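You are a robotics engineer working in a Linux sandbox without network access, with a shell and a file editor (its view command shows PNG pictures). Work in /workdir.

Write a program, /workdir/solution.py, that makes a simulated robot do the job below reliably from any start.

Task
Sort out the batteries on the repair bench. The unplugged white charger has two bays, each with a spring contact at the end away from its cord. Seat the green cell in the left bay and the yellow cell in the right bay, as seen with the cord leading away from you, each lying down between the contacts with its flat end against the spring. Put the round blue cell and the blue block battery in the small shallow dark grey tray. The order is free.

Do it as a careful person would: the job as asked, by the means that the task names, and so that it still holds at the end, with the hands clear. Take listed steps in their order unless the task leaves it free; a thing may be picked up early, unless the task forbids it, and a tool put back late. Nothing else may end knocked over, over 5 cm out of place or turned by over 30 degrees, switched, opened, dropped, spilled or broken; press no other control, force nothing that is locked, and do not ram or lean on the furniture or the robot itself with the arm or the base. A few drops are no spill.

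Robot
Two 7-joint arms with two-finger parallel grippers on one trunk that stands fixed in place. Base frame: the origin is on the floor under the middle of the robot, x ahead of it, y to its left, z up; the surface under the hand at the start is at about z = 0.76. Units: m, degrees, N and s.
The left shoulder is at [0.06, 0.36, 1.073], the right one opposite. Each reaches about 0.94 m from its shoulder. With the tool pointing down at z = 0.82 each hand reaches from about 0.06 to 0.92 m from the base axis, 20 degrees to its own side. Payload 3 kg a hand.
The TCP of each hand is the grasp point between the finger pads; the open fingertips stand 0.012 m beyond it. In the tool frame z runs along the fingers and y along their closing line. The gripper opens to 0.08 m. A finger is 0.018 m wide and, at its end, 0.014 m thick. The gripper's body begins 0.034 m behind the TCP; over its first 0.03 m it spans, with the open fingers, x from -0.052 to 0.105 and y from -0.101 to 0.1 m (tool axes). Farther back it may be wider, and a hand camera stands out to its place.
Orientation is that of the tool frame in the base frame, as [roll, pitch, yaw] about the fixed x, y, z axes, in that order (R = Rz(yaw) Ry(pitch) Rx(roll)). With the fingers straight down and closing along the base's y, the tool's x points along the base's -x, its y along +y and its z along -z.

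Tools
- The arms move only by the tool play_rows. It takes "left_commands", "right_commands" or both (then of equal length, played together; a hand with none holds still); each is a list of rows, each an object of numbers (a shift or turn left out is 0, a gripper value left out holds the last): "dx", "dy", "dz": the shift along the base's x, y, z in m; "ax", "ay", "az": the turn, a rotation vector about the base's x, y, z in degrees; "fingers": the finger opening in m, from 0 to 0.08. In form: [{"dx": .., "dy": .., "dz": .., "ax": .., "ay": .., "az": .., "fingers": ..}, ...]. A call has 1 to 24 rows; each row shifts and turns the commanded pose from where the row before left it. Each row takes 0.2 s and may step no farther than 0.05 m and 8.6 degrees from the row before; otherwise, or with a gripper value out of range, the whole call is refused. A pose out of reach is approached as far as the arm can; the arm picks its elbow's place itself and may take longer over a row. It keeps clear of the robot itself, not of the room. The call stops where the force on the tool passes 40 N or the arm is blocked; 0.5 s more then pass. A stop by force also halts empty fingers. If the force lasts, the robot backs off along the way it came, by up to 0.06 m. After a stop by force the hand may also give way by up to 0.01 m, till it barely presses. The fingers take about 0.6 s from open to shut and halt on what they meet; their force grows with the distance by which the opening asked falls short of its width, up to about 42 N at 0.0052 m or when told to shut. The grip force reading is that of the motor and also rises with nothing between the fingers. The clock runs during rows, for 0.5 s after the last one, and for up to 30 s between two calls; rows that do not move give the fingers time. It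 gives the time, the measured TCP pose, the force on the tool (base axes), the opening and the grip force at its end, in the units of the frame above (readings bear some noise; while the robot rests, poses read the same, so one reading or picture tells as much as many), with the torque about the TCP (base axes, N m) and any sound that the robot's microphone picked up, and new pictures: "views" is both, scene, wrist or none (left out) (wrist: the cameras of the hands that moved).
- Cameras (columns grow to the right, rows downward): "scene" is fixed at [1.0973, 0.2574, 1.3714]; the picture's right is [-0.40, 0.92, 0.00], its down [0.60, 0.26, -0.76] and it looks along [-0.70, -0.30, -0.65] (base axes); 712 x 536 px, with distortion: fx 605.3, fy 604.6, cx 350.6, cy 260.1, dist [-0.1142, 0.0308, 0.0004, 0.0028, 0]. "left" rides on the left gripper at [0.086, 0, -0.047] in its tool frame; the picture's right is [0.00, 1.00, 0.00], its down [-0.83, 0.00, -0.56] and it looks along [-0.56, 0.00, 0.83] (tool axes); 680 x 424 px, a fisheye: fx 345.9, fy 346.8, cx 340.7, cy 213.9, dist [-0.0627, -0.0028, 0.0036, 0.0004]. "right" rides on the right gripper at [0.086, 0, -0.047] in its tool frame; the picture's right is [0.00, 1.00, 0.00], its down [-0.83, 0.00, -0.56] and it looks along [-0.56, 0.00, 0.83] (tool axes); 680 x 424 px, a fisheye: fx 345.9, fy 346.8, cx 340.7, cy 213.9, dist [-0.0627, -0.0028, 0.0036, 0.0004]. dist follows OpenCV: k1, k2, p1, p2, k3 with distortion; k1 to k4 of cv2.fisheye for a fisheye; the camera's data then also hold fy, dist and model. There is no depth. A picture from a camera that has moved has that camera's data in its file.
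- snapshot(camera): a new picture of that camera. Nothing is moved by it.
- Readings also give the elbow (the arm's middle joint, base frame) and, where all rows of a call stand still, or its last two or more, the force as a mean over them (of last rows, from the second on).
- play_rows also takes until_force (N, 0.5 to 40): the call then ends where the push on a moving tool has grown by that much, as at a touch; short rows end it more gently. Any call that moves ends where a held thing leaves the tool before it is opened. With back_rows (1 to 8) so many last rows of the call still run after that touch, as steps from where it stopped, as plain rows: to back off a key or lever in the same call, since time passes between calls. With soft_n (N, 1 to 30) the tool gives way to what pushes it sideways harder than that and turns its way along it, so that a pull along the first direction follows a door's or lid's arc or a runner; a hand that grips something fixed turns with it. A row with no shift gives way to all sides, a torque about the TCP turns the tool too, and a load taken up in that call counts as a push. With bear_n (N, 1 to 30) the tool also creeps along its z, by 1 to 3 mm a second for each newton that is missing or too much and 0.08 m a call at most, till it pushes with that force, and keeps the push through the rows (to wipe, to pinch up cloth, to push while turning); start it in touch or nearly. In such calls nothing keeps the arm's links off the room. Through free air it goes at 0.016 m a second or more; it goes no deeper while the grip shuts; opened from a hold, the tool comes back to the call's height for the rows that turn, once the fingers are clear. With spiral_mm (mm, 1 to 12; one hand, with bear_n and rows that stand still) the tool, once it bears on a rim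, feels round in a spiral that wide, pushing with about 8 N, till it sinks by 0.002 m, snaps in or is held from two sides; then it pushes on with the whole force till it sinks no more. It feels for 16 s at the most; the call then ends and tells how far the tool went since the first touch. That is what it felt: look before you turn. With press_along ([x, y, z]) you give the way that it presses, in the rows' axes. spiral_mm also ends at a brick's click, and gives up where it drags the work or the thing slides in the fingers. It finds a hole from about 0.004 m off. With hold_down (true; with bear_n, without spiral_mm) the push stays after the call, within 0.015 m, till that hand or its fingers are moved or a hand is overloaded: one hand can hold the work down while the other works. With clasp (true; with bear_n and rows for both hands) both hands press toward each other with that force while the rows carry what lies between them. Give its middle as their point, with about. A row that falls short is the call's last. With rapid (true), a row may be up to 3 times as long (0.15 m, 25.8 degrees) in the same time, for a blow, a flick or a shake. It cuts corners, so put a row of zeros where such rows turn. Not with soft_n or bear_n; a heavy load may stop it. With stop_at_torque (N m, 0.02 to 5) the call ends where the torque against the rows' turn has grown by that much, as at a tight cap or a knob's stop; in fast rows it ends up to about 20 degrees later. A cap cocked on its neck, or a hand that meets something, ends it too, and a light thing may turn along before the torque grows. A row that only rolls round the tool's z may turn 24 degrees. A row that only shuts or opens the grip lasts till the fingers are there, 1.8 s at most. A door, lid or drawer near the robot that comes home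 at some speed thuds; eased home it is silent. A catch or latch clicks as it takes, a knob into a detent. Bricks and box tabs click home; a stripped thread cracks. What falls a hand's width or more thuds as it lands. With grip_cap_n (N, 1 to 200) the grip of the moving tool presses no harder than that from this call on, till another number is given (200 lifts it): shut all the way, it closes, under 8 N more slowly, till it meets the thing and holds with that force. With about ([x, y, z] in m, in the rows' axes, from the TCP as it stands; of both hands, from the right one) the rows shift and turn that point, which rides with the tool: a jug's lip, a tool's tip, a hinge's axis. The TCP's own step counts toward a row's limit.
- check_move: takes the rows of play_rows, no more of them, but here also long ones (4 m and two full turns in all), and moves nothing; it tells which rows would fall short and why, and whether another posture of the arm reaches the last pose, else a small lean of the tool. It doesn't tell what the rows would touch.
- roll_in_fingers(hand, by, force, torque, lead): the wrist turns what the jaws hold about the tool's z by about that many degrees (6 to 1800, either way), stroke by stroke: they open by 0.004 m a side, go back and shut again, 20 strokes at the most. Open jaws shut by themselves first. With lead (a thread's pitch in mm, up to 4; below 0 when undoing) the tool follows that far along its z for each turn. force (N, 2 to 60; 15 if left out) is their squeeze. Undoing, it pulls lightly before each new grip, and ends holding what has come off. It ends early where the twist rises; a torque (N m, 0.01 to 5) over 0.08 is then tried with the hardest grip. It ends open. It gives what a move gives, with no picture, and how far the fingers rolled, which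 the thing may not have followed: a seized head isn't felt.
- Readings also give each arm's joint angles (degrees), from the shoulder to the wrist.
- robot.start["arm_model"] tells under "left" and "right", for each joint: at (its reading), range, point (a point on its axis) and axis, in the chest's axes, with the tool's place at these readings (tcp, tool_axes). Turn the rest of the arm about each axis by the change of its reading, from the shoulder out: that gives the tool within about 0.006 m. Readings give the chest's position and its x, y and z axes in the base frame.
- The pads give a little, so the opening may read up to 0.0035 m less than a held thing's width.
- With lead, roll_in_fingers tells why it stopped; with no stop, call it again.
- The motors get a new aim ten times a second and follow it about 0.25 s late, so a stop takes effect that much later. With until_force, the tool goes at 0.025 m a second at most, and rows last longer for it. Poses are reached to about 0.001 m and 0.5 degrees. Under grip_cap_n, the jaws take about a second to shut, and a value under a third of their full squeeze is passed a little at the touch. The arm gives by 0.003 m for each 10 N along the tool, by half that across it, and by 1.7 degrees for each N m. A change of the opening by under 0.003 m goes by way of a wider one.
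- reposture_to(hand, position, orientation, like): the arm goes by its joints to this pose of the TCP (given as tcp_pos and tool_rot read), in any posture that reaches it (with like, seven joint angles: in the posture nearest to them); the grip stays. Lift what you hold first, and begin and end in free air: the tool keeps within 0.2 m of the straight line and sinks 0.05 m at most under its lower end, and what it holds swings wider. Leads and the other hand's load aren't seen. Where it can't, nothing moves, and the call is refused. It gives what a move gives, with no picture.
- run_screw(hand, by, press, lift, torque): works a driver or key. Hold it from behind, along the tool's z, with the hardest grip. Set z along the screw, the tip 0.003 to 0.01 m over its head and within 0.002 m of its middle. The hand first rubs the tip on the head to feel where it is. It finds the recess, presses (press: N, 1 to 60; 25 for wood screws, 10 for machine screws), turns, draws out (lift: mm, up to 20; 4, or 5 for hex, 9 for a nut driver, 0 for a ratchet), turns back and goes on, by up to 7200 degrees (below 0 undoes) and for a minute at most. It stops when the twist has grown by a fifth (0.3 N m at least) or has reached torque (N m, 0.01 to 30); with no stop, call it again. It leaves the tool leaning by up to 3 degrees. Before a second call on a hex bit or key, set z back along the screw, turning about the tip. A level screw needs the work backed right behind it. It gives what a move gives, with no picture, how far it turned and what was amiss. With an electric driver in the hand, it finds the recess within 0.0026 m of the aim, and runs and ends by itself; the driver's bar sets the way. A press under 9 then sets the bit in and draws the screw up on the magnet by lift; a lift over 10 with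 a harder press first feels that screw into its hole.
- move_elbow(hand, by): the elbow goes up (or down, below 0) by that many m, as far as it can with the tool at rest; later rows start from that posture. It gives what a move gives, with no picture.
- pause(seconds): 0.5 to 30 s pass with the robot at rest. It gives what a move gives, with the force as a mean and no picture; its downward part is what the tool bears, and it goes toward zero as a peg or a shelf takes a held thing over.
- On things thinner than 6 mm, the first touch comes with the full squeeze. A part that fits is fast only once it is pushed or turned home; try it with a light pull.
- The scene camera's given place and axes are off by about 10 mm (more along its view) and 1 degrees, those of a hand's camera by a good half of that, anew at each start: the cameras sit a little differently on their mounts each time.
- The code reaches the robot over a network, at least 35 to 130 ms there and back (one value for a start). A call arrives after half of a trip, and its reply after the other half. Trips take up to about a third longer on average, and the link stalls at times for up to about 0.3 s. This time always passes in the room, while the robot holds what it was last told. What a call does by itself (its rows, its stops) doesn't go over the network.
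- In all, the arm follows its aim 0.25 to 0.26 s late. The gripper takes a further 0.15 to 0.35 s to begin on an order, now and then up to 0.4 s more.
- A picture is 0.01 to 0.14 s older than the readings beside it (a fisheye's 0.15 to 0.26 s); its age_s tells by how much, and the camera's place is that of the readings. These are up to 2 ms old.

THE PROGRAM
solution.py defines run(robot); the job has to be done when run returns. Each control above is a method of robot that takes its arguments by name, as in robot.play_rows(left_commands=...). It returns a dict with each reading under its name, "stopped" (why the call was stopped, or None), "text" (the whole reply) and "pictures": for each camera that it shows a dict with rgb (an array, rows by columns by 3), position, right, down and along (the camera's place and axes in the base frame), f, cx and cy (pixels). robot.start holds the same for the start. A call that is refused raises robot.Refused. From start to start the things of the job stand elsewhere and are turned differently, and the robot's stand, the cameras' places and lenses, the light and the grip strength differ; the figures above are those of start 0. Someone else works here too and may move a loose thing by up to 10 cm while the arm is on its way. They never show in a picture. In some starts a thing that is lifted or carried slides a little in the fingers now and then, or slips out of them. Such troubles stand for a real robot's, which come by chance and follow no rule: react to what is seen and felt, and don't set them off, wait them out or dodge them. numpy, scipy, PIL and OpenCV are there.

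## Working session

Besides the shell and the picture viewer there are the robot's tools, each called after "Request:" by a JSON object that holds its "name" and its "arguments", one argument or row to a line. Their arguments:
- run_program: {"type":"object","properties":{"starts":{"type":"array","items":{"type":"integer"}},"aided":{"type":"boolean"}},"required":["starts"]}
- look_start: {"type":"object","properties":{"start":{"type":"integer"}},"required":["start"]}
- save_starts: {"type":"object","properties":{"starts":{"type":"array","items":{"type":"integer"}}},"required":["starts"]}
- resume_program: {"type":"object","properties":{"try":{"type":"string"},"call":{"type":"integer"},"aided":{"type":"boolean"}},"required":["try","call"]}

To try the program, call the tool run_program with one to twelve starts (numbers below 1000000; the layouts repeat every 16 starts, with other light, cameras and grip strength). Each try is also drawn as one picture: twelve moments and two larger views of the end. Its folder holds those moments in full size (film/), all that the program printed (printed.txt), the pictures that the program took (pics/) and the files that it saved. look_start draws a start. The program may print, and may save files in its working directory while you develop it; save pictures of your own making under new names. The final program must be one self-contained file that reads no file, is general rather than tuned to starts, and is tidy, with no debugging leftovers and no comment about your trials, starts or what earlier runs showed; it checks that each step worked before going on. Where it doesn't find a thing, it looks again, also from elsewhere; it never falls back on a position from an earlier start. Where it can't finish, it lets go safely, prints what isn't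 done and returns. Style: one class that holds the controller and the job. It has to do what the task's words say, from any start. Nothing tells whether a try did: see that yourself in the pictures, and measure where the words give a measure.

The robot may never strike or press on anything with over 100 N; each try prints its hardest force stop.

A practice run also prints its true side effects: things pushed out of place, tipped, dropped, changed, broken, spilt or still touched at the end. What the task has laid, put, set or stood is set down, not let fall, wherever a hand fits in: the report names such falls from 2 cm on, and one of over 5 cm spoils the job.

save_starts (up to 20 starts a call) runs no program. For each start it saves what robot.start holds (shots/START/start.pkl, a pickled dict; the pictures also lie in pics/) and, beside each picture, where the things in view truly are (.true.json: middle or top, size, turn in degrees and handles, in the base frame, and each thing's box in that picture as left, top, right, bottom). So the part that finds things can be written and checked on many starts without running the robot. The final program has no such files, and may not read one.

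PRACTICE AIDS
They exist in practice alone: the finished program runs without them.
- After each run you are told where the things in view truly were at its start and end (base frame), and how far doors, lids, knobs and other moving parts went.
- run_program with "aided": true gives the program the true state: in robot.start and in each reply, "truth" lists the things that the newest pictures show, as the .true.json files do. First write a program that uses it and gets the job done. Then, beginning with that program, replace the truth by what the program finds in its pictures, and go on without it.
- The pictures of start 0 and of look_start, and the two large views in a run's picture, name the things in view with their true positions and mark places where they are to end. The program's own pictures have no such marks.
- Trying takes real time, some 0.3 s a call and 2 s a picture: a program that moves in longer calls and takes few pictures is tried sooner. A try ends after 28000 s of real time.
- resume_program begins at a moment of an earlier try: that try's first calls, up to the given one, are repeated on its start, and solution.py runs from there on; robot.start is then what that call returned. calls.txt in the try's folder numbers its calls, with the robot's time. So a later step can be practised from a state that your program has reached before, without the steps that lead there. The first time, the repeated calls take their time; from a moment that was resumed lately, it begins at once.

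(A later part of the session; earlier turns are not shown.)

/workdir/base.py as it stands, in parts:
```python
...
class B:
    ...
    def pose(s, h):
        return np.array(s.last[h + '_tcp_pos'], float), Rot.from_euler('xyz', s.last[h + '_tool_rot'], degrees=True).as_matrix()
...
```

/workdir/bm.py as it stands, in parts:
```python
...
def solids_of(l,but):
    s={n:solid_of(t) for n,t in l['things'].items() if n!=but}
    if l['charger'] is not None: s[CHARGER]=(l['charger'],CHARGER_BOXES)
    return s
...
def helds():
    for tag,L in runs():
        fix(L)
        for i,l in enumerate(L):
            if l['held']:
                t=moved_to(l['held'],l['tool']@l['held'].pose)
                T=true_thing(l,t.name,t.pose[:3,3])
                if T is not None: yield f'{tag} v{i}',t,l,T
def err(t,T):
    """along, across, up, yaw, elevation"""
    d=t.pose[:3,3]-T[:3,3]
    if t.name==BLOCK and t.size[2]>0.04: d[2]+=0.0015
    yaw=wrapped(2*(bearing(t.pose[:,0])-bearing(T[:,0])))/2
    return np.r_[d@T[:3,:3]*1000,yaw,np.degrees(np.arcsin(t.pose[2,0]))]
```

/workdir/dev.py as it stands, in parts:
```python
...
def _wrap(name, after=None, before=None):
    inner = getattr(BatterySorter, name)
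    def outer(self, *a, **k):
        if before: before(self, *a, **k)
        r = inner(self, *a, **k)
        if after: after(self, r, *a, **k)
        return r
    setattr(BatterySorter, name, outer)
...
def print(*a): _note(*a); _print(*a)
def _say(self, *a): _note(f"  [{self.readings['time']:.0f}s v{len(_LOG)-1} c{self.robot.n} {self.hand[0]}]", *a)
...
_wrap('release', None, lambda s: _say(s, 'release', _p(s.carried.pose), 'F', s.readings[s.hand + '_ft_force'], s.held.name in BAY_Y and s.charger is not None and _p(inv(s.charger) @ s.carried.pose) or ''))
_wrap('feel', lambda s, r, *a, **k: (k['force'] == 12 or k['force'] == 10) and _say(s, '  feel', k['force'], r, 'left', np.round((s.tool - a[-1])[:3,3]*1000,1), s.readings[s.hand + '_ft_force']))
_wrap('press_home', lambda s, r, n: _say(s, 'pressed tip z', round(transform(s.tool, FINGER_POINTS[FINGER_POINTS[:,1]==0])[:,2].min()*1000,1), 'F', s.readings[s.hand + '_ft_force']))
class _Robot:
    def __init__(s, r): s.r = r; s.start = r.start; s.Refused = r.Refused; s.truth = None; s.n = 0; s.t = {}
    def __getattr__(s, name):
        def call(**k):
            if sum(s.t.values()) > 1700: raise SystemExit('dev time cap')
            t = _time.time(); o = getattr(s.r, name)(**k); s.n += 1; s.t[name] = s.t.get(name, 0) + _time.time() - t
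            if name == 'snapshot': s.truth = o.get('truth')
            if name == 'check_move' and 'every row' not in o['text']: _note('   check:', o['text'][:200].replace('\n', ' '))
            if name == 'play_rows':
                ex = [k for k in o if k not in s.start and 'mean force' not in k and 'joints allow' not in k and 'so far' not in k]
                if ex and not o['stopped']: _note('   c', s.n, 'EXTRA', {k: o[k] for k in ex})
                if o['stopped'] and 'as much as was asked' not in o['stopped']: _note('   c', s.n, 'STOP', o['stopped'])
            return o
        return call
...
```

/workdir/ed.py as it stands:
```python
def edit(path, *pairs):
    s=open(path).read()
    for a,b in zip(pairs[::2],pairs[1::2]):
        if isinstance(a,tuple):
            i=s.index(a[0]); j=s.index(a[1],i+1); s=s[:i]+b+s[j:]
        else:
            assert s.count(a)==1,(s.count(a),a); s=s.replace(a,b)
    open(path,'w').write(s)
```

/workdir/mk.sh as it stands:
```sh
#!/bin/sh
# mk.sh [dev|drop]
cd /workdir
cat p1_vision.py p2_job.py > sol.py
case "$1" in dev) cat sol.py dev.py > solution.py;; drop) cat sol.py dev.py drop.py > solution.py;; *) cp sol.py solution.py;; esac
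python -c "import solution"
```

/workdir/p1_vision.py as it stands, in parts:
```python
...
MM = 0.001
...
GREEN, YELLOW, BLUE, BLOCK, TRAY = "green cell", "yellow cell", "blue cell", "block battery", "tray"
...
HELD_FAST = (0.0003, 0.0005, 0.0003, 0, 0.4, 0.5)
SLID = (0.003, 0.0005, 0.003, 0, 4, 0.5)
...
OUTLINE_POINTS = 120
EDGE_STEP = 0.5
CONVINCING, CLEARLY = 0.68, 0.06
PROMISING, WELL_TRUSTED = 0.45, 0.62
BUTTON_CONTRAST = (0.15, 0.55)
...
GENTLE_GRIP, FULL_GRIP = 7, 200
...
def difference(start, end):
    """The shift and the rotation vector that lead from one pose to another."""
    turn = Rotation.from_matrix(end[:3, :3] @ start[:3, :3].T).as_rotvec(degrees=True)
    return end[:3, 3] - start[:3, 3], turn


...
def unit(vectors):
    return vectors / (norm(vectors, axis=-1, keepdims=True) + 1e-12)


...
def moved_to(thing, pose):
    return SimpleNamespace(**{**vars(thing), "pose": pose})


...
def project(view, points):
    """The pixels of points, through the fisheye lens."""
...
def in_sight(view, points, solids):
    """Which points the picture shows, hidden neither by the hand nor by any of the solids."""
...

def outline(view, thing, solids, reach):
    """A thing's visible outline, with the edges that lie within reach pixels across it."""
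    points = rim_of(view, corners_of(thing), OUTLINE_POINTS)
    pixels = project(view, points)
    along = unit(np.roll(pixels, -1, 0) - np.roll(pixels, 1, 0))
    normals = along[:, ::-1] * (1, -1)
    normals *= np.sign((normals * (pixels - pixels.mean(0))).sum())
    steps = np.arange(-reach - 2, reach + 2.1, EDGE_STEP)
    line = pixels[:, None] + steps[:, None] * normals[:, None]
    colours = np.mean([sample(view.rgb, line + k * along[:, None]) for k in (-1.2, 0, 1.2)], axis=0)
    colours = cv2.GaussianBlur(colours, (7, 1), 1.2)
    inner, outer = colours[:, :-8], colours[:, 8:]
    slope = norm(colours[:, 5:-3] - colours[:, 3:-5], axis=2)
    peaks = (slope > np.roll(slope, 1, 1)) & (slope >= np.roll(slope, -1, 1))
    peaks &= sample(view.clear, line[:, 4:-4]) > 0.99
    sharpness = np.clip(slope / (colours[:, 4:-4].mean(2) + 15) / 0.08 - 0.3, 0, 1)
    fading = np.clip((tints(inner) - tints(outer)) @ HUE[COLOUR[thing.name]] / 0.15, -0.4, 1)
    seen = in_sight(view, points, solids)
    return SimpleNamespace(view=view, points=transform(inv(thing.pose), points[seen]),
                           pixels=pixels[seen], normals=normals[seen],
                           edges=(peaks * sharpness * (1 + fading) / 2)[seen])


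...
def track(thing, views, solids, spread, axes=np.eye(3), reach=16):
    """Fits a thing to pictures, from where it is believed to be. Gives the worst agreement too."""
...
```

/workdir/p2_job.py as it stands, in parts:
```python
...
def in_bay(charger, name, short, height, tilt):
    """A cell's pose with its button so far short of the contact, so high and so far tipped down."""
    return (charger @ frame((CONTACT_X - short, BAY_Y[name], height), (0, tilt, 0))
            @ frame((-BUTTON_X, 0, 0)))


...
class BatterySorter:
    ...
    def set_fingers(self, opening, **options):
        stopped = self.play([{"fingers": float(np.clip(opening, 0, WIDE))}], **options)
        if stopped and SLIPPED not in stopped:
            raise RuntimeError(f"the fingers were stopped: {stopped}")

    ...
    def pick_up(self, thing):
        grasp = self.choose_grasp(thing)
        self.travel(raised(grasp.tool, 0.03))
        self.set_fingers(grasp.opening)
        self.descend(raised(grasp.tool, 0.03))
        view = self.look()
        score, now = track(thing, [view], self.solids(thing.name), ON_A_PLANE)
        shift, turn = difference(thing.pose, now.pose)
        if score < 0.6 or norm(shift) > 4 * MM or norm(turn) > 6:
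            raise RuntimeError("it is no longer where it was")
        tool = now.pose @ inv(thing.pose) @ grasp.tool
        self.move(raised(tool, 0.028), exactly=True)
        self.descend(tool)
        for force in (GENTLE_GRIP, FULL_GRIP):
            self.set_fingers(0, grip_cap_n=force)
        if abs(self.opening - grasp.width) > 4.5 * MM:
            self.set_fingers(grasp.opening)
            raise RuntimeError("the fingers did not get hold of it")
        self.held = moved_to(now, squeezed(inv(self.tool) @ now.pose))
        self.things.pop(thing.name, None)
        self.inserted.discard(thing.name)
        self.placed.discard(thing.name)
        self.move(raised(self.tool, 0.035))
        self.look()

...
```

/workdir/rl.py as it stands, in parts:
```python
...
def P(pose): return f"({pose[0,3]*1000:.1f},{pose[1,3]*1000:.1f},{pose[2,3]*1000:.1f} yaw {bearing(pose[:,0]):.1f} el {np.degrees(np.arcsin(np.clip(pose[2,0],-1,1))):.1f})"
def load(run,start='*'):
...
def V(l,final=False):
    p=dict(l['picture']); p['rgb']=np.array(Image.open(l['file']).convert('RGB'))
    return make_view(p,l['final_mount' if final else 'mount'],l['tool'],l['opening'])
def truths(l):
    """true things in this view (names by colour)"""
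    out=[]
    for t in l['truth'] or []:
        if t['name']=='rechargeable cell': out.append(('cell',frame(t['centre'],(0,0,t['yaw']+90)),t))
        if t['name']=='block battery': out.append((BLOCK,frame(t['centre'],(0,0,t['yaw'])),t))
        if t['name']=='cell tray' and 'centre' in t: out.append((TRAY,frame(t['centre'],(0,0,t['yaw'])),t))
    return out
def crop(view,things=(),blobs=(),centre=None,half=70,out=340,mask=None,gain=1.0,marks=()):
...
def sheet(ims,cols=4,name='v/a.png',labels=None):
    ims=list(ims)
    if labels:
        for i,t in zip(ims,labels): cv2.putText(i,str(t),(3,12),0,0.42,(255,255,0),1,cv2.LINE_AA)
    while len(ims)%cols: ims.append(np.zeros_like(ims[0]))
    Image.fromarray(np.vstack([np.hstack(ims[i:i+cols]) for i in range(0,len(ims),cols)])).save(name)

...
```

View /workdir/v/a.png

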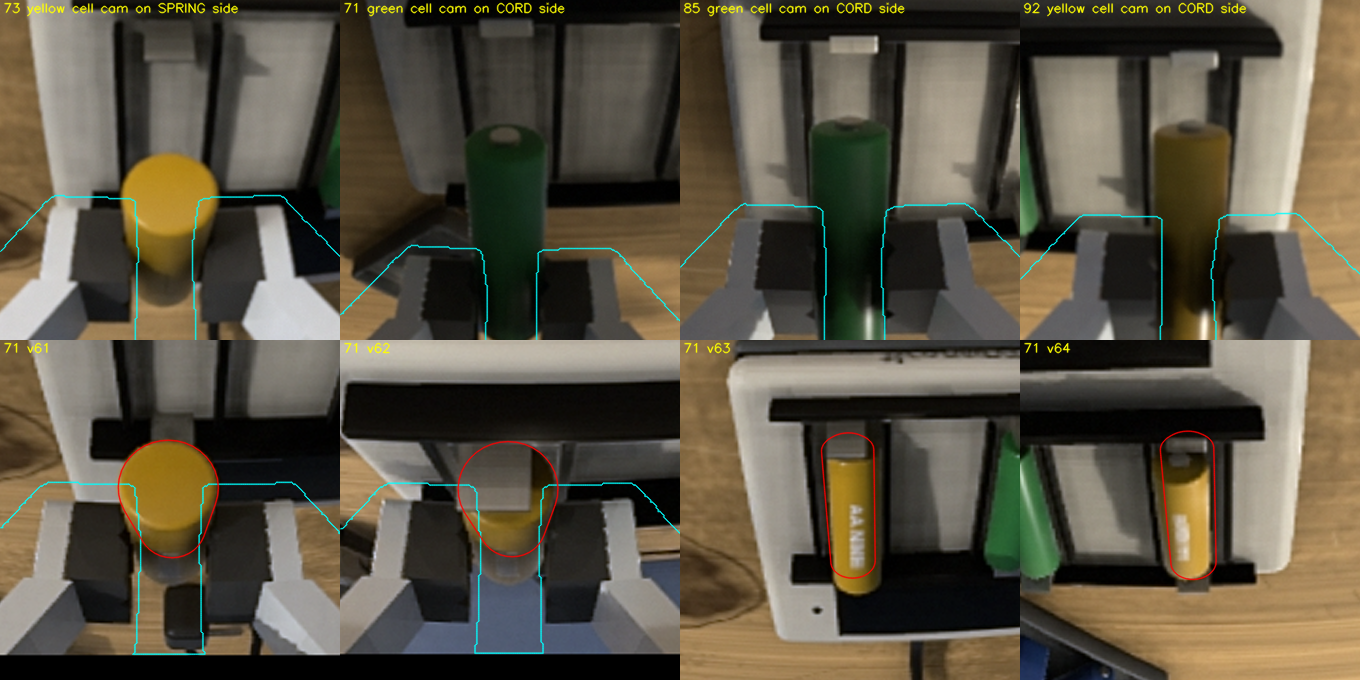

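```bash
cd /workdir && cat b3.py; cat > k6.py <<'E'
from bm import *
D=[]
for tag,t,l,T in helds():
    if int(tag.split('/')[0])<10: continue
    D.append((tag,t,{k:x for k,x in l.items()},T))
pickle.dump(D,open('v/helds.pkl','wb'))
print(len(D))
n=0
for tag,t,l,T in D:
    if t.name==BLOCK: continue
    n+=1
    v=V(l); s=solids_of(l,t.name)
    (fast,a),(slid,b)=[track(t,[v],s,sp,l['tool'][:3,:3],r) for sp,r in ((HELD_FAST,8),(SLID,40))]
    m=0.2 if 'insert' in l['where'] else 0.08
    R=l['tool'][:3,:3]
    e=lambda x:np.round((x.pose[:3,3]-T[:3,3])@R*1000,1)[::2]
    if slid>fast+m or norm(e(t))>2.2:
        print(tag,l['where'][-2][:4],'%.2f %.2f'%(fast,slid),'SLID' if slid>fast+m else 'kept','before',e(t),'slid',e(b),'turn %.1f'%(difference(t.pose,b.pose)[1]@R[:,1]),'grip',P(l['held'].pose)[-18:])
print(n)
E
python k6.py | tail -60
```

```text
from bm import *
import multiprocessing as mp, collections
cv2.setNumThreads(1)
A=[(f'{tag} v{i}',l) for tag,L in runs() if int(tag.split('/')[0])>=int(sys.argv[1]) for i,l in enumerate(L) if l['truth'] and not l['held']]
def job(k):
    tag,l=A[k]; v=V(l); out=[]
    F=sightings(v,l['charger']); hit=set()
    for t in F:
        T=true_thing(l,t.name,t.pose[:3,3]); d=norm(t.pose[:3,3]-v.pose[:3,3])
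        ok=T is not None and abs(T[2,3]-t.pose[2,3])<.008
        if ok: hit.add(tuple(T[:3,3]))
        out.append((tag,t.name,ok,t.trust+d,d,t.pose[:3,3],t.size[2]))
    for kind,T,_ in truths(l):
        d=norm(T[:3,3]-v.pose[:3,3]); th=make_thing(*{'cell':(BLUE,CELL_SIZE),BLOCK:(BLOCK,BLOCK_SIZE),TRAY:(TRAY,TRAY_SIZE)}[kind],T)
        if tuple(T[:3,3]) not in hit and d<.36 and in_sight(v,rim_of(v,corners_of(th),60),{CHARGER:(l['charger'],CHARGER_BOXES)} if l['charger'] is not None else {}).mean()>.85 and (v.pose[2,3]-T[2,3])/d>.4: out.append((tag,kind,None,0,d,T[:3,3],0))
    return out
R=[x for r in mp.Pool(2).map(job,range(len(A))) for x in r]
for n in COLOUR:
    g=[x for x in R if x[1]==n and x[2]]; print(n,'true',len(g),np.round(np.percentile([x[3] for x in g],(2,10,50)),2))
    print('   false:',*[f'{x[0]} s{x[3]:.2f} d{x[4]:.2f} ({x[5][0]:.2f},{x[5][1]:.2f},{x[5][2]:.3f});' for x in R if x[1]==n and x[2] is not None and not x[2]])
print('missed',collections.Counter((x[1],x[4]<.22) for x in R if x[2] is None))
M=[x for x in R if x[2] is None and x[4]<.22]; D=dict(A); ims=[]
for x in M[:48]:
    v=V(D[x[0]]); ims.append(crop(v,[],centre=project(v,x[5]),half=(26 if x[1]==TRAY else 13)/x[4],out=190,gain=1.4))
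sheet(ims,8,labels=[x[0]+' '+x[1][:4] for x in M])
456
10/0 v49 pick 0.97 0.98 kept before [ 2.8 -2.1] slid [ 2.5 -1.6] turn 1.8 grip .1 yaw 0.0 el 0.1)
10/0 v50 deli 1.00 1.00 kept before [ 3.4 -1.3] slid [1.3 0.4] turn -1.7 grip yaw -179.9 el 1.6)
10/0 v54 pick 0.98 1.00 kept before [ 2.7 -4. ] slid [ 0.9 -0.8] turn -2.8 grip 6 yaw 0.0 el 10.0)
10/0 v55 deli 1.00 1.00 kept before [ 3.2 -1.5] slid [ 1.4 -0.4] turn -2.4 grip yaw 179.9 el -9.9)
10/5 v51 pick 0.43 0.97 SLID before [-0.1 -7.8] slid [-1.7  0.2] turn 0.4 grip w -180.0 el -10.0)
10/5 v58 pick 0.64 0.95 SLID before [ 1.5 -2.6] slid [-1.2 -1.1] turn 3.3 grip aw 180.0 el -26.0)
10/5 v64 deli 0.93 0.94 kept before [-2.7  0.1] slid [-4.2  2. ] turn -7.0 grip  yaw -0.6 el 34.3)
10/5 v65 inse 0.94 0.94 kept before [-2.4  0. ] slid [-0.3 -1.8] turn 5.8 grip  yaw -1.2 el 34.0)
10/5 v69 pick 0.97 0.97 kept before [-1.4 -1.7] slid [-2.  -0.8] turn 0.2 grip 1 yaw 0.0 el 33.5)
10/5 v71 inse 0.91 0.93 kept before [-2.5 -0.6] slid [-2.8  0.1] turn -6.3 grip  yaw -0.7 el 33.3)
12/10 v38 deli 0.92 0.92 kept before [-2.6  0.2] slid [-4.5  0.7] turn 4.9 grip  yaw -0.0 el 34.1)
12/14 v13 pick 0.10 0.11 kept before [ -1.1 -36.2] slid [ -5.4 -38.1] turn 2.3 grip 2 yaw -0.0 el 0.0)
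12/24 v21 deli 1.00 1.00 kept before [ 1.5 -1.8] slid [ 1.7 -0.5] turn 0.6 grip  yaw 180.0 el 0.3)
12/24 v47 deli 0.94 0.93 kept before [-2.1 -1.1] slid [-2.6  0.3] turn -3.8 grip  yaw -0.7 el 34.0)
12/24 v54 pick 0.88 0.93 kept before [-2.1 -0.8] slid [-4.9 -0.2] turn 1.7 grip 5 yaw 0.0 el 34.4)
12/24 v55 deli 0.92 0.92 kept before [-2.2 -0.7] slid [-5.2  1.5] turn -1.9 grip 7 yaw 0.4 el 34.5)
12/4 v41 deli 0.94 0.97 kept before [2.1 1.2] slid [ 3.1 -0.2] turn 0.0 grip yaw -179.6 el 0.7)
13/7 v45 pick 0.99 1.00 kept before [-2.2 -0.6] slid [-1.  -0.8] turn 0.6 grip 6 yaw 0.0 el 10.1)
13/7 v46 deli 0.47 0.95 SLID before [-1.1 -0.2] slid [ 1.3 -1. ] turn 1.6 grip  yaw -0.5 el 10.2)
14/11 v237 pick 0.33 0.96 SLID before [1.6 2.6] slid [-2.5  0.9] turn 5.0 grip aw -180.0 el 23.8)
14/11 v247 deli 0.96 0.96 kept before [-1.2 -2.4] slid [-1.  -0.5] turn -2.5 grip  yaw -0.4 el 17.5)
14/11 v257 pick 0.97 0.97 kept before [-1.1 -2.9] slid [-0.8 -1.4] turn -0.3 grip 5 yaw 0.0 el 18.2)
14/11 v272 deli 0.91 0.95 kept before [-2.3 -0.3] slid [-2.5  0.8] turn -2.1 grip  yaw -0.1 el 17.7)
14/13 v51 pick 0.99 1.00 kept before [ 2.5 -0.3] slid [ 1.8 -0. ] turn -0.6 grip yaw 180.0 el 12.1)
14/13 v56 deli 0.75 0.94 SLID before [ 1.6 -1.5] slid [ 3.1 -1.2] turn 4.0 grip aw -179.4 el 11.9)
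14/13 v57 inse 0.74 0.77 kept before [ 3.4 -1.9] slid [ 4.  -0.7] turn -4.2 grip aw -179.5 el 15.9)
15/1 v38 pick 0.88 0.97 SLID before [-0.1 -0.3] slid [ 0.2 -1.2] turn -1.6 grip yaw 180.0 el 24.0)
15/19 v71 pick 0.97 0.91 kept before [ 0.5 -3. ] slid [-3.3  1.8] turn -4.3 grip 7 yaw 0.0 el 10.0)
15/27 v44 pick 0.49 0.75 SLID before [-5.1  3.5] slid [-1.2  5.3] turn 2.7 grip  yaw -0.0 el -0.0)
15/27 v45 deli 0.70 0.70 kept before [-1.4  5.1] slid [-2.3  5. ] turn -2.7 grip 2 yaw 0.7 el -2.7)
16/65 v30 pick 1.00 1.00 kept before [ 2.8 -1.5] slid [ 2.1 -0.8] turn -0.2 grip yaw 180.0 el 24.3)
16/65 v51 pick 0.69 0.96 SLID before [-3.2 -2.6] slid [ 0.3 -2.2] turn 0.3 grip  yaw -0.0 el 17.6)
16/66 v49 pick 0.40 0.91 SLID before [2.3 1.1] slid [-4.7  2.7] turn 2.8 grip 4 yaw 0.0 el 10.0)
16/66 v50 deli 0.95 1.00 kept before [-4.4  2.1] slid [-0.2  0.6] turn 6.1 grip .0 yaw 0.6 el 7.2)
16/73 v46 pick 0.24 0.91 SLID before [-0.2 -3.9] slid [ 4.8 -1.3] turn 2.1 grip yaw 180.0 el -0.4)
16/73 v47 deli 0.95 0.95 kept before [ 4.1 -1.5] slid [ 3.2 -0.8] turn -0.8 grip  yaw 179.9 el 1.7)
16/76 v38 deli 0.96 0.97 kept before [-2. -1.] slid [-5.1  1.5] turn -3.6 grip 0 yaw 0.1 el 33.6)
16/76 v39 inse 0.95 0.98 kept before [-2.1 -0.9] slid [-1.8 -1.1] turn -2.2 grip 5 yaw 0.7 el 33.3)
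16/76 v59 deli 0.96 0.96 kept before [-2.1 -1.2] slid [-1.  -1.7] turn 2.1 grip 1 yaw 0.1 el 24.9)
17/71 v59 pick 0.80 0.96 SLID before [ 0.3 -2.2] slid [ 1.5 -1.3] turn 3.2 grip yaw 180.0 el 11.8)
17/71 v60 deli 0.72 0.93 SLID before [ 1.6 -1.8] slid [3.3 1.3] turn 10.6 grip yaw 179.8 el 15.0)
17/71 v61 deli 0.94 0.96 kept before [3.8 0.5] slid [3.8 1. ] turn 1.2 grip yaw 180.0 el 25.6)
17/71 v62 inse 0.74 0.75 kept before [3.9 1.2] slid [0.6 5.5] turn -2.3 grip yaw 179.7 el 25.9)
17/80 v32 pick 0.96 0.98 kept before [ 2.6 -1.3] slid [ 3.9 -1.9] turn 0.3 grip aw -180.0 el 24.0)
17/80 v33 deli 0.95 0.94 kept before [ 2.3 -1.4] slid [ 4.1 -2.7] turn 1.0 grip yaw 179.8 el 23.8)
17/80 v34 inse 0.92 0.68 kept before [ 2.8 -0.9] slid [ 6.6 -3.4] turn 0.5 grip yaw 179.7 el 24.1)
17/92 v13 pick 1.00 1.00 kept before [-1.2 -2. ] slid [-0.9 -0. ] turn 1.3 grip  yaw -0.0 el -0.2)
17/92 v55 pick 0.97 0.98 kept before [-2.1 -1.6] slid [-3.  -0.7] turn -0.1 grip 6 yaw 0.0 el 33.8)
17/92 v56 deli 0.96 0.97 kept before [-2.9 -0.1] slid [-4.8  1.6] turn -2.5 grip  yaw -0.2 el 33.6)
377
```

```bash
cd /workdir && cat > k7.py <<'E'
from bm import *
D={d[0]:d for d in pickle.load(open('v/helds.pkl','rb'))}
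ims=[];lab=[]
for tag in sys.argv[1:]:
    tag,t,l,T=D[tag.replace('v',' v')]
    v=V(l); s=solids_of(l,t.name)
    (fast,a),(slid,b)=[track(t,[v],s,sp,l['tool'][:3,:3],r) for sp,r in ((HELD_FAST,8),(SLID,40))]
    c=project(v,t.pose[:3,3])-(0,15)
    ims+=[crop(v,[t],centre=c,half=62,gain=1.5,out=226),crop(v,[a],centre=c,half=62,gain=1.5,out=226),crop(v,[b],centre=c,half=62,gain=1.5,out=226)]; lab+=[tag,'fast %.2f'%fast,'slid %.2f'%slid]
sheet(ims,6,labels=lab)
E
python k7.py 13/7v46 14/13v56 17/71v59 17/71v60 15/1v38 17/80v33
```

```text
(no output)
```

View /workdir/v/a.png

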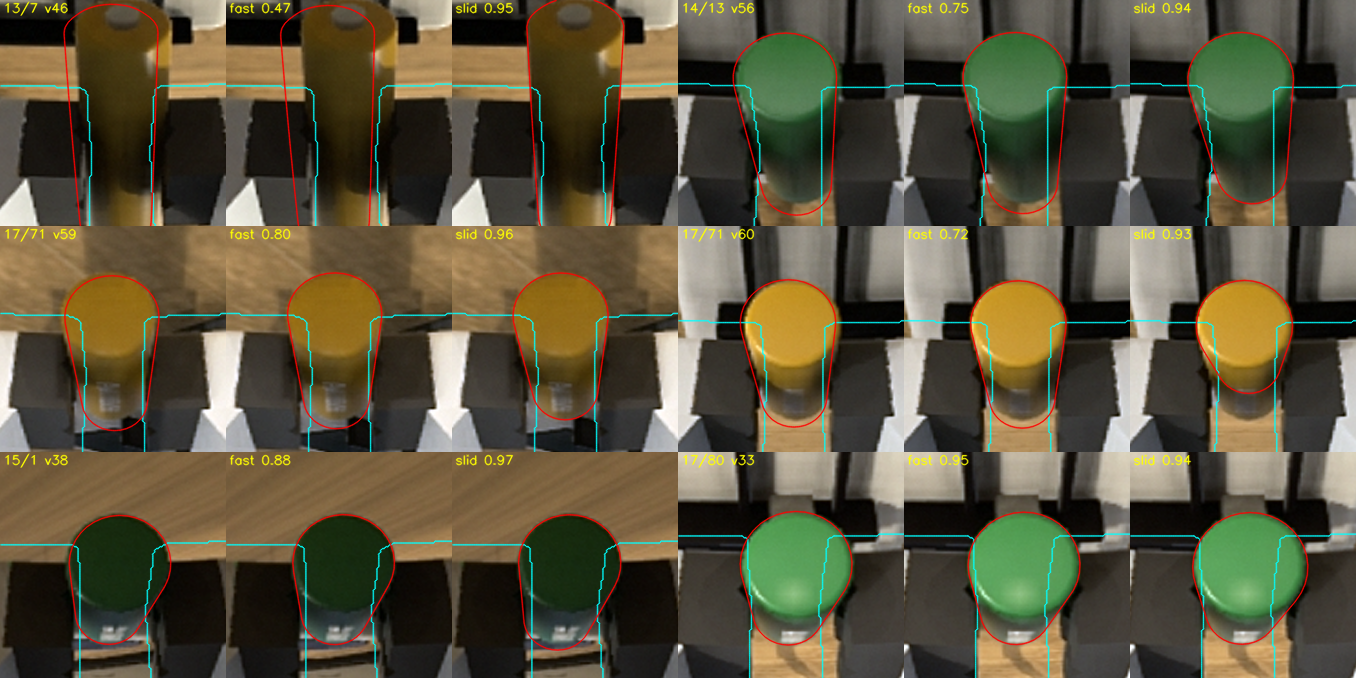

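```bash
cd /workdir && cat > k4.py <<'E'
from ed import edit
edit('p1_vision.py','''    seen = in_sight(view, points, solids)
    return SimpleNamespace(view=view,''','''    seen = in_sight(view, points, solids) & ~mirrors(view, thing, points)
    return SimpleNamespace(view=view,''',
'''def outline(view, thing''','''def mirrors(view, thing, points):
    """Which points lie on a far end that is seen so flatly that it mirrors the background."""
    sight = unit(points - view.pose[:3, 3])
    far = ((points - thing.pose[:3, 3]) * sight).sum(1) > 0
    return far & (abs(sight @ thing.pose[:3, 0]) > np.cos(np.radians(GRAZING_ANGLE)))


def outline(view, thing''',
'EDGE_STEP = 0.5\n','EDGE_STEP = 0.5\nGRAZING_ANGLE = 20\n')
E
python k4.py && ./mk.sh dev && cat > k8.py <<'E'
from bm import *
import multiprocessing as mp
cv2.setNumThreads(1)
D=pickle.load(open('v/helds.pkl','rb'))
C=[]
for d in D:
    if d[1].name==BLOCK: continue
    if 'pick_up' in d[2]['where']: C.append([d])
    elif C and C[-1][-1][0].split()[0]==d[0].split()[0] and int(d[0].split('v')[1])==int(C[-1][-1][0].split('v')[1])+1 and 'insert' not in d[2]['where']: C[-1].append(d)
C=[c for c in C if len(c)>1]
F0=HELD_FAST
CFG=[(None,F0),(0,F0),(16,F0),(20,F0),(26,F0),(20,(0.0002,0.0005,0.0002,0,0.2,0.5)),(20,(0.0005,0.0005,0.0005,0,0.4,0.5))]
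def job(c):
    vs=[V(d[2]) for d in c]; out=[]
    for g,F in CFG:
        sol.GRAZING_ANGLE=g or 0
        held=c[0][2]['held']; ns=0; low=1
        for (tag,_,l,T),v in zip(c,vs):
            t=moved_to(held,l['tool']@held.pose); s=solids_of(l,t.name)
            if g is not None:
                (fast,a),(slid,b)=[track(t,[v],s,sp,l['tool'][:3,:3],r) for sp,r in ((F,8),(SLID,40))]
                ns+=slid>fast+.08; t=b if slid>fast+.08 else a; low=min(low,max(fast,slid))
            held=moved_to(t,inv(l['tool'])@t.pose)
        out.append(np.r_[err(t,T)[:3],difference(c[0][2]['held'].pose,held.pose)[1][1],ns,low])
    return out
R=np.array(mp.Pool(2).map(job,C)); print(R.shape)
for k,cfg in enumerate(CFG):
    r=R[:,k]; print(cfg[0],cfg[1][0],'rms',np.round(np.sqrt((r[:,:4]**2).mean(0)),2),'slid',int((r[:,4]>0).sum()),'low',np.round(np.sort(r[:,5])[:3],2),'|',*[f"{C[i][-1][0]}{np.round(r[i,[0,2,3]],1)}" for i in range(len(C)) if abs(r[i,[0,2]]).max()>2.7 or abs(r[i,3])>3])
E
python k8.py | tail
```

```text
(126, 7, 6)
None 0.0003 rms [1.33 0.42 1.13 0.  ] slid 0 low [1. 1. 1.] | 10/0 v50[-3.8  1.7 -0. ] 10/0 v55[-2.4  3.5 -0. ] 10/5 v52[-1.2  7.3  0. ] 15/27 v45[-5.5 -2.9 -0. ] 16/65 v52[-3.2  1.7  0. ] 16/73 v47[ 0.8  4.1 -0. ] 17/71 v61[-1.5  3.3 -0. ]
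0 0.0003 rms [1.35 0.7  0.74 1.5 ] slid 9 low [0.7  0.72 0.78] | 10/0 v50[-2.8  0.7  1.3] 10/5 v59[-1.5 -0.6  3.2] 14/13 v56[2.9 1.5 3.8] 15/27 v45[-1.9 -4.9  2.1] 16/66 v50[-3.7 -2.6  2.8] 16/73 v47[-3.9  1.2  2. ] 17/71 v61[-3.7 -1.2 14.1] 17/92 v56[-2.9 -1.5 -0.3]
16 0.0003 rms [1.34 0.7  0.77 1.07] slid 8 low [0.7  0.72 0.78] | 10/0 v50[-2.8  0.7  1.3] 10/5 v59[-1.5 -0.6  3.2] 14/13 v56[ 3.4 -0.1  8.7] 15/27 v45[-1.9 -4.9  2.1] 16/66 v50[-3.7 -2.6  2.8] 16/73 v47[-3.9  1.2  2. ] 17/71 v61[-1.6  3.1  0. ] 17/92 v56[-2.9 -1.5 -0.3]
20 0.0003 rms [1.31 0.69 0.78 0.74] slid 7 low [0.7  0.72 0.78] | 10/0 v50[-2.8  0.7  1.3] 10/5 v59[-1.5 -0.6  3.2] 15/27 v45[-1.9 -4.9  2.1] 16/66 v50[-3.7 -2.6  2.8] 16/73 v47[-3.9  1.2  2. ] 17/71 v61[-1.6  3.1  0. ] 17/92 v56[-2.9 -1.5 -0.3]
26 0.0003 rms [1.33 0.7  0.84 0.92] slid 9 low [0.81 0.81 0.82] | 10/5 v59[-1.5 -0.6  3.2] 15/27 v45[-1.9 -5.4  3.7] 16/66 v50[-3.7 -2.6  2.8] 16/73 v47[-3.8  1.1  2.1] 17/71 v61[-1.6  3.1  0. ] 17/92 v56[-2.9 -1.5 -0.3] 17/92 v64[-1.7 -1.9  4.7]
20 0.0002 rms [1.3  0.71 0.8  0.72] slid 13 low [0.71 0.72 0.79] | 10/0 v50[-3.1  1.3  0.4] 10/5 v59[-1.4 -0.6  3.3] 12/24 v38[-3.   0.4  0.1] 15/27 v45[-1.8 -4.8  2.4] 16/66 v50[-3.8 -2.7  2.8] 16/73 v47[-4.   1.3  2.1] 16/76 v54[-1.   1.   4.2] 17/71 v61[-1.6  3.1 -0. ]
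20 0.0005 rms [1.39 0.71 0.85 0.72] slid 7 low [0.7  0.73 0.78] | 10/5 v59[-1.5 -0.7  3.1] 15/27 v45[-2.  -4.9  2. ] 16/66 v50[-3.2 -2.1  3. ] 16/73 v47[-3.8  1.1  1.9] 17/71 v61[-1.6  3.1 -0.1] 17/73 v44[ 2.8  1.  -0. ] 17/80 v33[-2.7  1.4  0. ] 17/92 v56[-4.1 -2.6 -0.3]
```

```bash
cd /workdir && ls runs/017_start71; sed -n 372,382p runs/017_start71/calls.txt | cut -c1-260; echo; sed -n 233,241p runs/016_start66/calls.txt | cut -c1-260; cat > k9.py <<'E'
from rl import *
ims=[];lab=[]
for run,st,idx in ((17,71,(65,66,67)),(16,66,(45,46,47,48,49))):
    L=load(run,st)
    for i in idx:
        l=L[i]; v=V(l); t=l['things'].get(YELLOW)
        ims.append(crop(v,[t] if t else [],centre=project(v,in_bay(l['charger'],YELLOW,0,0.01,0)[:3,3]),half=110,gain=1.3)); lab.append(f"{st} v{i}")
        print(st,i,t and P(t.pose),[P(p) for n,p,t in truths(l) if n=='cell'][:2], P(l['charger']))
sheet(ims,4,labels=lab)
E
python k9.py
```

```text
calls.txt
film
film.png
log.pkl
log.txt
pics
printed.txt
solution.py
372 539.0 s snapshot
373 540.3 s play_rows
374 541.1 s play_rows
375 543.1 s play_rows
376 545.4 s play_rows
377 546.7 s play_rows
378 548.3 s play_rows
379 549.3 s play_rows
380 550.0 s play_rows
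381 551.8 s play_rows
382 553.4 s play_rows

233 384.7 s play_rows
234 385.6 s play_rows
235 387.8 s play_rows
236 389.4 s play_rows
237 390.8 s play_rows
238 392.0 s play_rows
239 392.9 s play_rows
240 394.8 s play_rows
241 396.3 s play_rows
71 65 (717.4,-25.1,797.2 yaw 179.8 el 0.0) ['(711.0,23.0,793.0 yaw -179.0 el 0.0)', '(713.0,-25.0,797.0 yaw 0.0 el 0.0)'] (711.9,-1.7,786.0 yaw 0.6 el 0.0)
71 66 None ['(711.0,23.0,793.0 yaw -179.0 el 0.0)', '(816.0,-283.0,767.0 yaw 17.0 el 0.0)'] (712.0,-1.8,786.0 yaw 0.6 el 0.0)
71 67 None ['(711.0,23.0,793.0 yaw -179.0 el 0.0)', '(816.0,-283.0,767.0 yaw 17.0 el 0.0)'] (711.7,-1.7,786.0 yaw 0.5 el 0.0)
66 45 (761.9,-23.9,797.2 yaw 0.6 el 0.0) ['(759.0,24.0,793.0 yaw 0.0 el 0.0)', '(760.0,-24.0,797.0 yaw 0.0 el 0.0)'] (758.5,0.2,786.0 yaw 0.3 el 0.0)
66 46 None ['(759.0,25.0,793.0 yaw 0.0 el 0.0)', '(760.0,-24.0,797.0 yaw 0.0 el 0.0)'] (758.2,0.3,786.0 yaw 0.3 el 0.0)
66 47 (758.5,-23.6,797.2 yaw 0.3 el 0.0) ['(759.0,25.0,793.0 yaw 0.0 el 0.0)', '(760.0,-24.0,797.0 yaw 0.0 el 0.0)'] (758.2,0.8,786.0 yaw 0.1 el 0.0)
66 48 (761.7,-23.5,797.2 yaw 0.3 el 0.0) ['(759.0,25.0,793.0 yaw 0.0 el 0.0)', '(760.0,-24.0,797.0 yaw 0.0 el 0.0)'] (758.4,0.5,786.0 yaw 0.1 el 0.0)
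66 49 None ['(759.0,28.0,793.0 yaw -1.0 el 0.0)', '(759.0,-23.0,832.0 yaw 0.0 el 0.0)'] (758.3,0.9,786.0 yaw 0.1 el 0.0)
```

View /workdir/v/a.png

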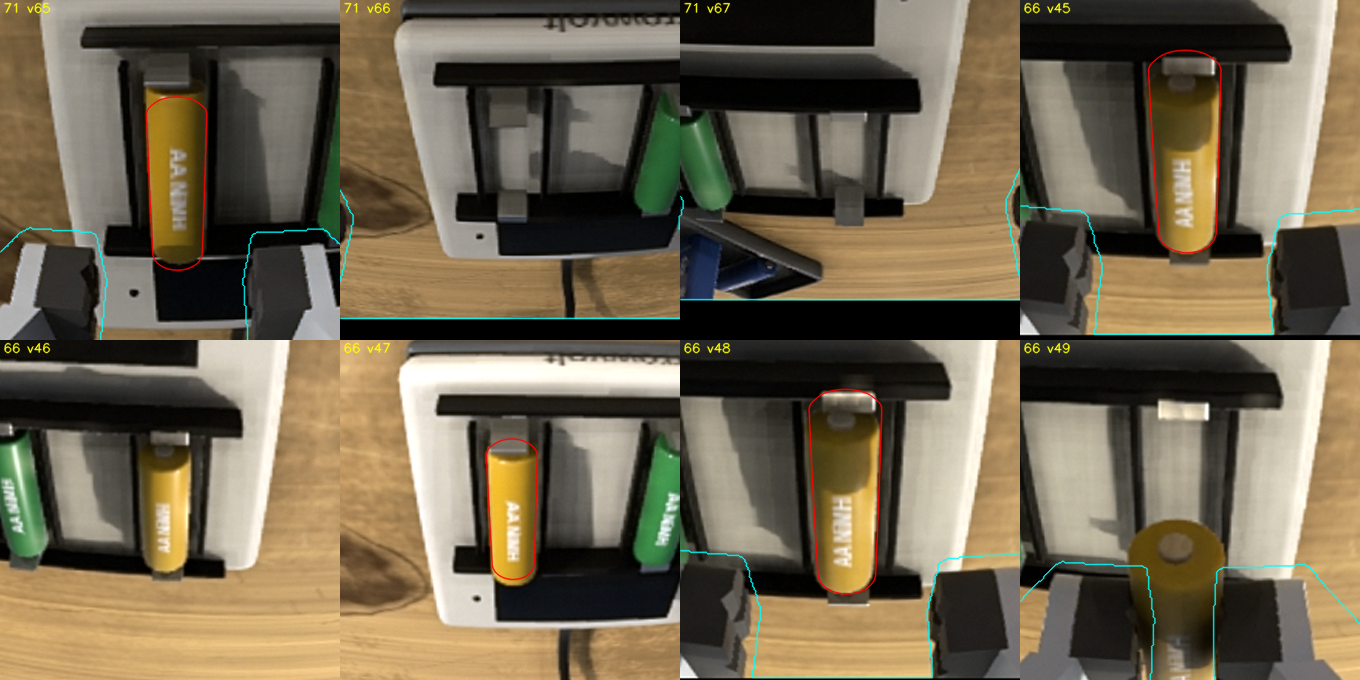

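```bash
cd /workdir && for s in 92 85; do echo == $s; grep -B4 "slipped" runs/017_start$s/log.txt | grep -v "^--" | sed 's/; the commanded.*//; s/ q [-0-9 ]*$//' | cut -c1-150; done
```

```text
== 92
  [139s v21 c89 l] mount [-2.4  0.5 -8. ] [-0.19  0.78  0.22] charger (807.0,-50.5,786.0 yaw 0.1 el 0.0)
  [150s v23 c96 l] inspect block battery (743.0,207.4,782.5 yaw 11.6 el 0.0) 0.92 votes 0.0
  [150s v23 c97 l] grasp cost 0.47 open 0.037 grip (0.0,-0.0,10.5 yaw -180.0 el 0.0)
   c 107 STOP stopped in row 2 (left hand): the held thing left the tool
The block battery: it slipped out of the fingers.
  [181s v26 c117 l] inspect block battery (745.1,208.8,782.5 yaw 13.3 el 0.0) 0.94 votes 0.0
  [181s v26 c118 l] grasp cost 0.47 open 0.037 grip (-0.0,0.0,10.5 yaw -0.0 el 0.0)
  [199s v28 c131 l]   held (2.1,0.0,10.6 yaw 0.0 el -0.3) -> (1.7,0.1,15.6 yaw 0.1 el 5.8) ag 0.85 
   c 133 STOP stopped in row 16 (left hand): the held thing left the tool
The block battery: it slipped out of the fingers.
  [217s v30 c143 l] inspect block battery (685.7,102.9,782.5 yaw 15.5 el 0.0) 0.93 votes 0.0
  [217s v30 c144 l] grasp cost 0.47 open 0.037 grip (-0.0,0.0,10.5 yaw 180.0 el 0.0)
  [234s v32 c156 l]   held (1.0,0.0,10.5 yaw -180.0 el 0.1) -> (0.9,0.1,13.8 yaw -179.9 el -2.2) ag 0.97 
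   c 158 STOP stopped in row 11 (left hand): the held thing left the tool
The block battery: it slipped out of the fingers.
  [250s v34 c168 l] inspect block battery (660.6,55.7,782.5 yaw 15.1 el 0.0) 0.95 votes 0.0
  [250s v34 c169 l] grasp cost 0.47 open 0.037 grip (0.0,0.0,10.5 yaw -0.0 el 0.0)
   c 182 STOP stopped in row 1 (left hand): the held thing left the tool
The block battery: it slipped out of the fingers.
  [363s v44 c238 l] grasp cost 0.31 open 0.034 grip (0.0,-0.0,6.1 yaw 180.0 el 0.0)
  [381s v46 c250 l]   held (0.2,0.0,6.3 yaw 180.0 el -0.1) -> (-0.3,0.4,6.4 yaw 179.9 el 0.1) ag 1.00 votes 3.00
  [381s v46 c251 l]   route bench (540.0,0.0,767.0 yaw 0.2 el 0.0)
   c 252 STOP stopped in row 18 (left hand): the held thing left the tool
The green cell: it slipped out of the fingers.
  [542s v63 c364 r]   held (-0.6,0.0,5.5 yaw 180.0 el 0.1) -> (-0.1,-0.8,7.0 yaw -179.5 el 0.6) ag 0.92 votes 3.00
  [542s v63 c365 r]   route bench (540.0,0.0,767.0 yaw -0.7 el 0.0)
  [552s v64 c369 r]   held (-0.1,-0.8,7.0 yaw -179.5 el 0.6) -> (0.4,-0.2,7.2 yaw -179.5 el 0.0) ag 0.98 votes 4.00
  [552s v64 c370 r]   route bench (540.0,0.0,767.0 yaw -0.7 el 0.0)
The yellow cell: it slipped out of the fingers.
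== 85
  [220s v28 c133 l] grasp cost 0.31 open 0.034 grip (0.0,0.0,6.1 yaw -180.0 el 0.0)
  [237s v30 c145 l]   held (0.2,0.0,5.5 yaw 180.0 el -0.0) -> (0.1,-1.1,5.5 yaw -179.2 el 0.1) ag 0.98 votes 3.00
  [237s v30 c146 l]   route bench (540.0,0.0,767.0 yaw -0.2 el 0.0)
   c 147 STOP stopped in row 10 (left hand): the held thing left the tool
The green cell: it slipped out of the fingers.
  [255s v32 c157 l] inspect green cell (726.8,163.8,767.0 yaw -149.6 el 0.0) 0.98 votes 1.0
  [255s v32 c158 l] grasp cost 1.61 open 0.034 grip (-0.1,0.0,9.8 yaw -0.0 el 26.0)
  [275s v34 c171 l]   held (-0.1,0.0,9.6 yaw -0.0 el 26.1) -> (-0.3,0.9,9.6 yaw -0.2 el 26.2) ag 0.97 votes 1.00
   c 173 STOP stopped in row 11 (left hand): the held thing left the tool
The green cell: it slipped out of the fingers.
  [292s v36 c184 l] grasp cost 0.31 open 0.034 grip (0.0,-0.0,6.1 yaw -180.0 el 0.0)
  [310s v38 c196 l]   held (-0.7,0.0,6.0 yaw -180.0 el 0.4) -> (-0.8,-1.0,5.9 yaw -179.5 el 0.5) ag 0.97 votes 3.00
  [310s v38 c197 l]   route bench (540.0,0.0,767.0 yaw -0.1 el 0.0)
   c 199 STOP stopped in row 7 (left hand): the held thing left the tool
The green cell: it slipped out of the fingers.
  [334s v40 c209 l] inspect green cell (549.4,8.3,767.0 yaw -8.0 el 0.0) 0.98 votes 2.0
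  [334s v40 c210 l] grasp cost 1.61 open 0.034 grip (-0.1,0.0,9.8 yaw -0.0 el 26.0)
  [352s v42 c224 l]   held (-0.3,0.0,10.5 yaw -0.0 el 26.2) -> (-0.0,-1.0,10.9 yaw -0.2 el 27.3) ag 0.96 votes 2.00
   c 226 STOP stopped in row 9 (left hand): the held thing left the tool
The green cell: it slipped out of the fingers.
```

```bash
cd /workdir && cat > k4.py <<'E'
from ed import edit
edit('p2_job.py','''        for force in (GENTLE_GRIP, FULL_GRIP):
            self.set_fingers(0, grip_cap_n=force)
        if abs(self.opening - grasp.width) > 4.5 * MM:
            self.set_fingers(grasp.opening)
            raise RuntimeError("the fingers did not get hold of it")
''','''        for force in (GENTLE_GRIP, FULL_GRIP):
            self.set_fingers(0, grip_cap_n=force)
            if not -4.5 * MM < self.opening - grasp.width < 3 * MM:
                self.set_fingers(grasp.opening, grip_cap_n=FULL_GRIP)
                raise RuntimeError("the fingers did not get hold of it")
''')
edit('dev.py',"(k['force'] == 12 or k['force'] == 10) and","(k['force'] == 12 or (k['force'] == 10 and r)) and",
"class _Robot:","""_wrap('set_fingers', lambda s, r, o, **k: k and _say(s, '  grip', k['grip_cap_n'], round(s.opening*1000,1), s.readings[s.hand + '_gripper_force']))
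class _Robot:""")
E
python k4.py && ./mk.sh dev
```

```text
(no output)
```

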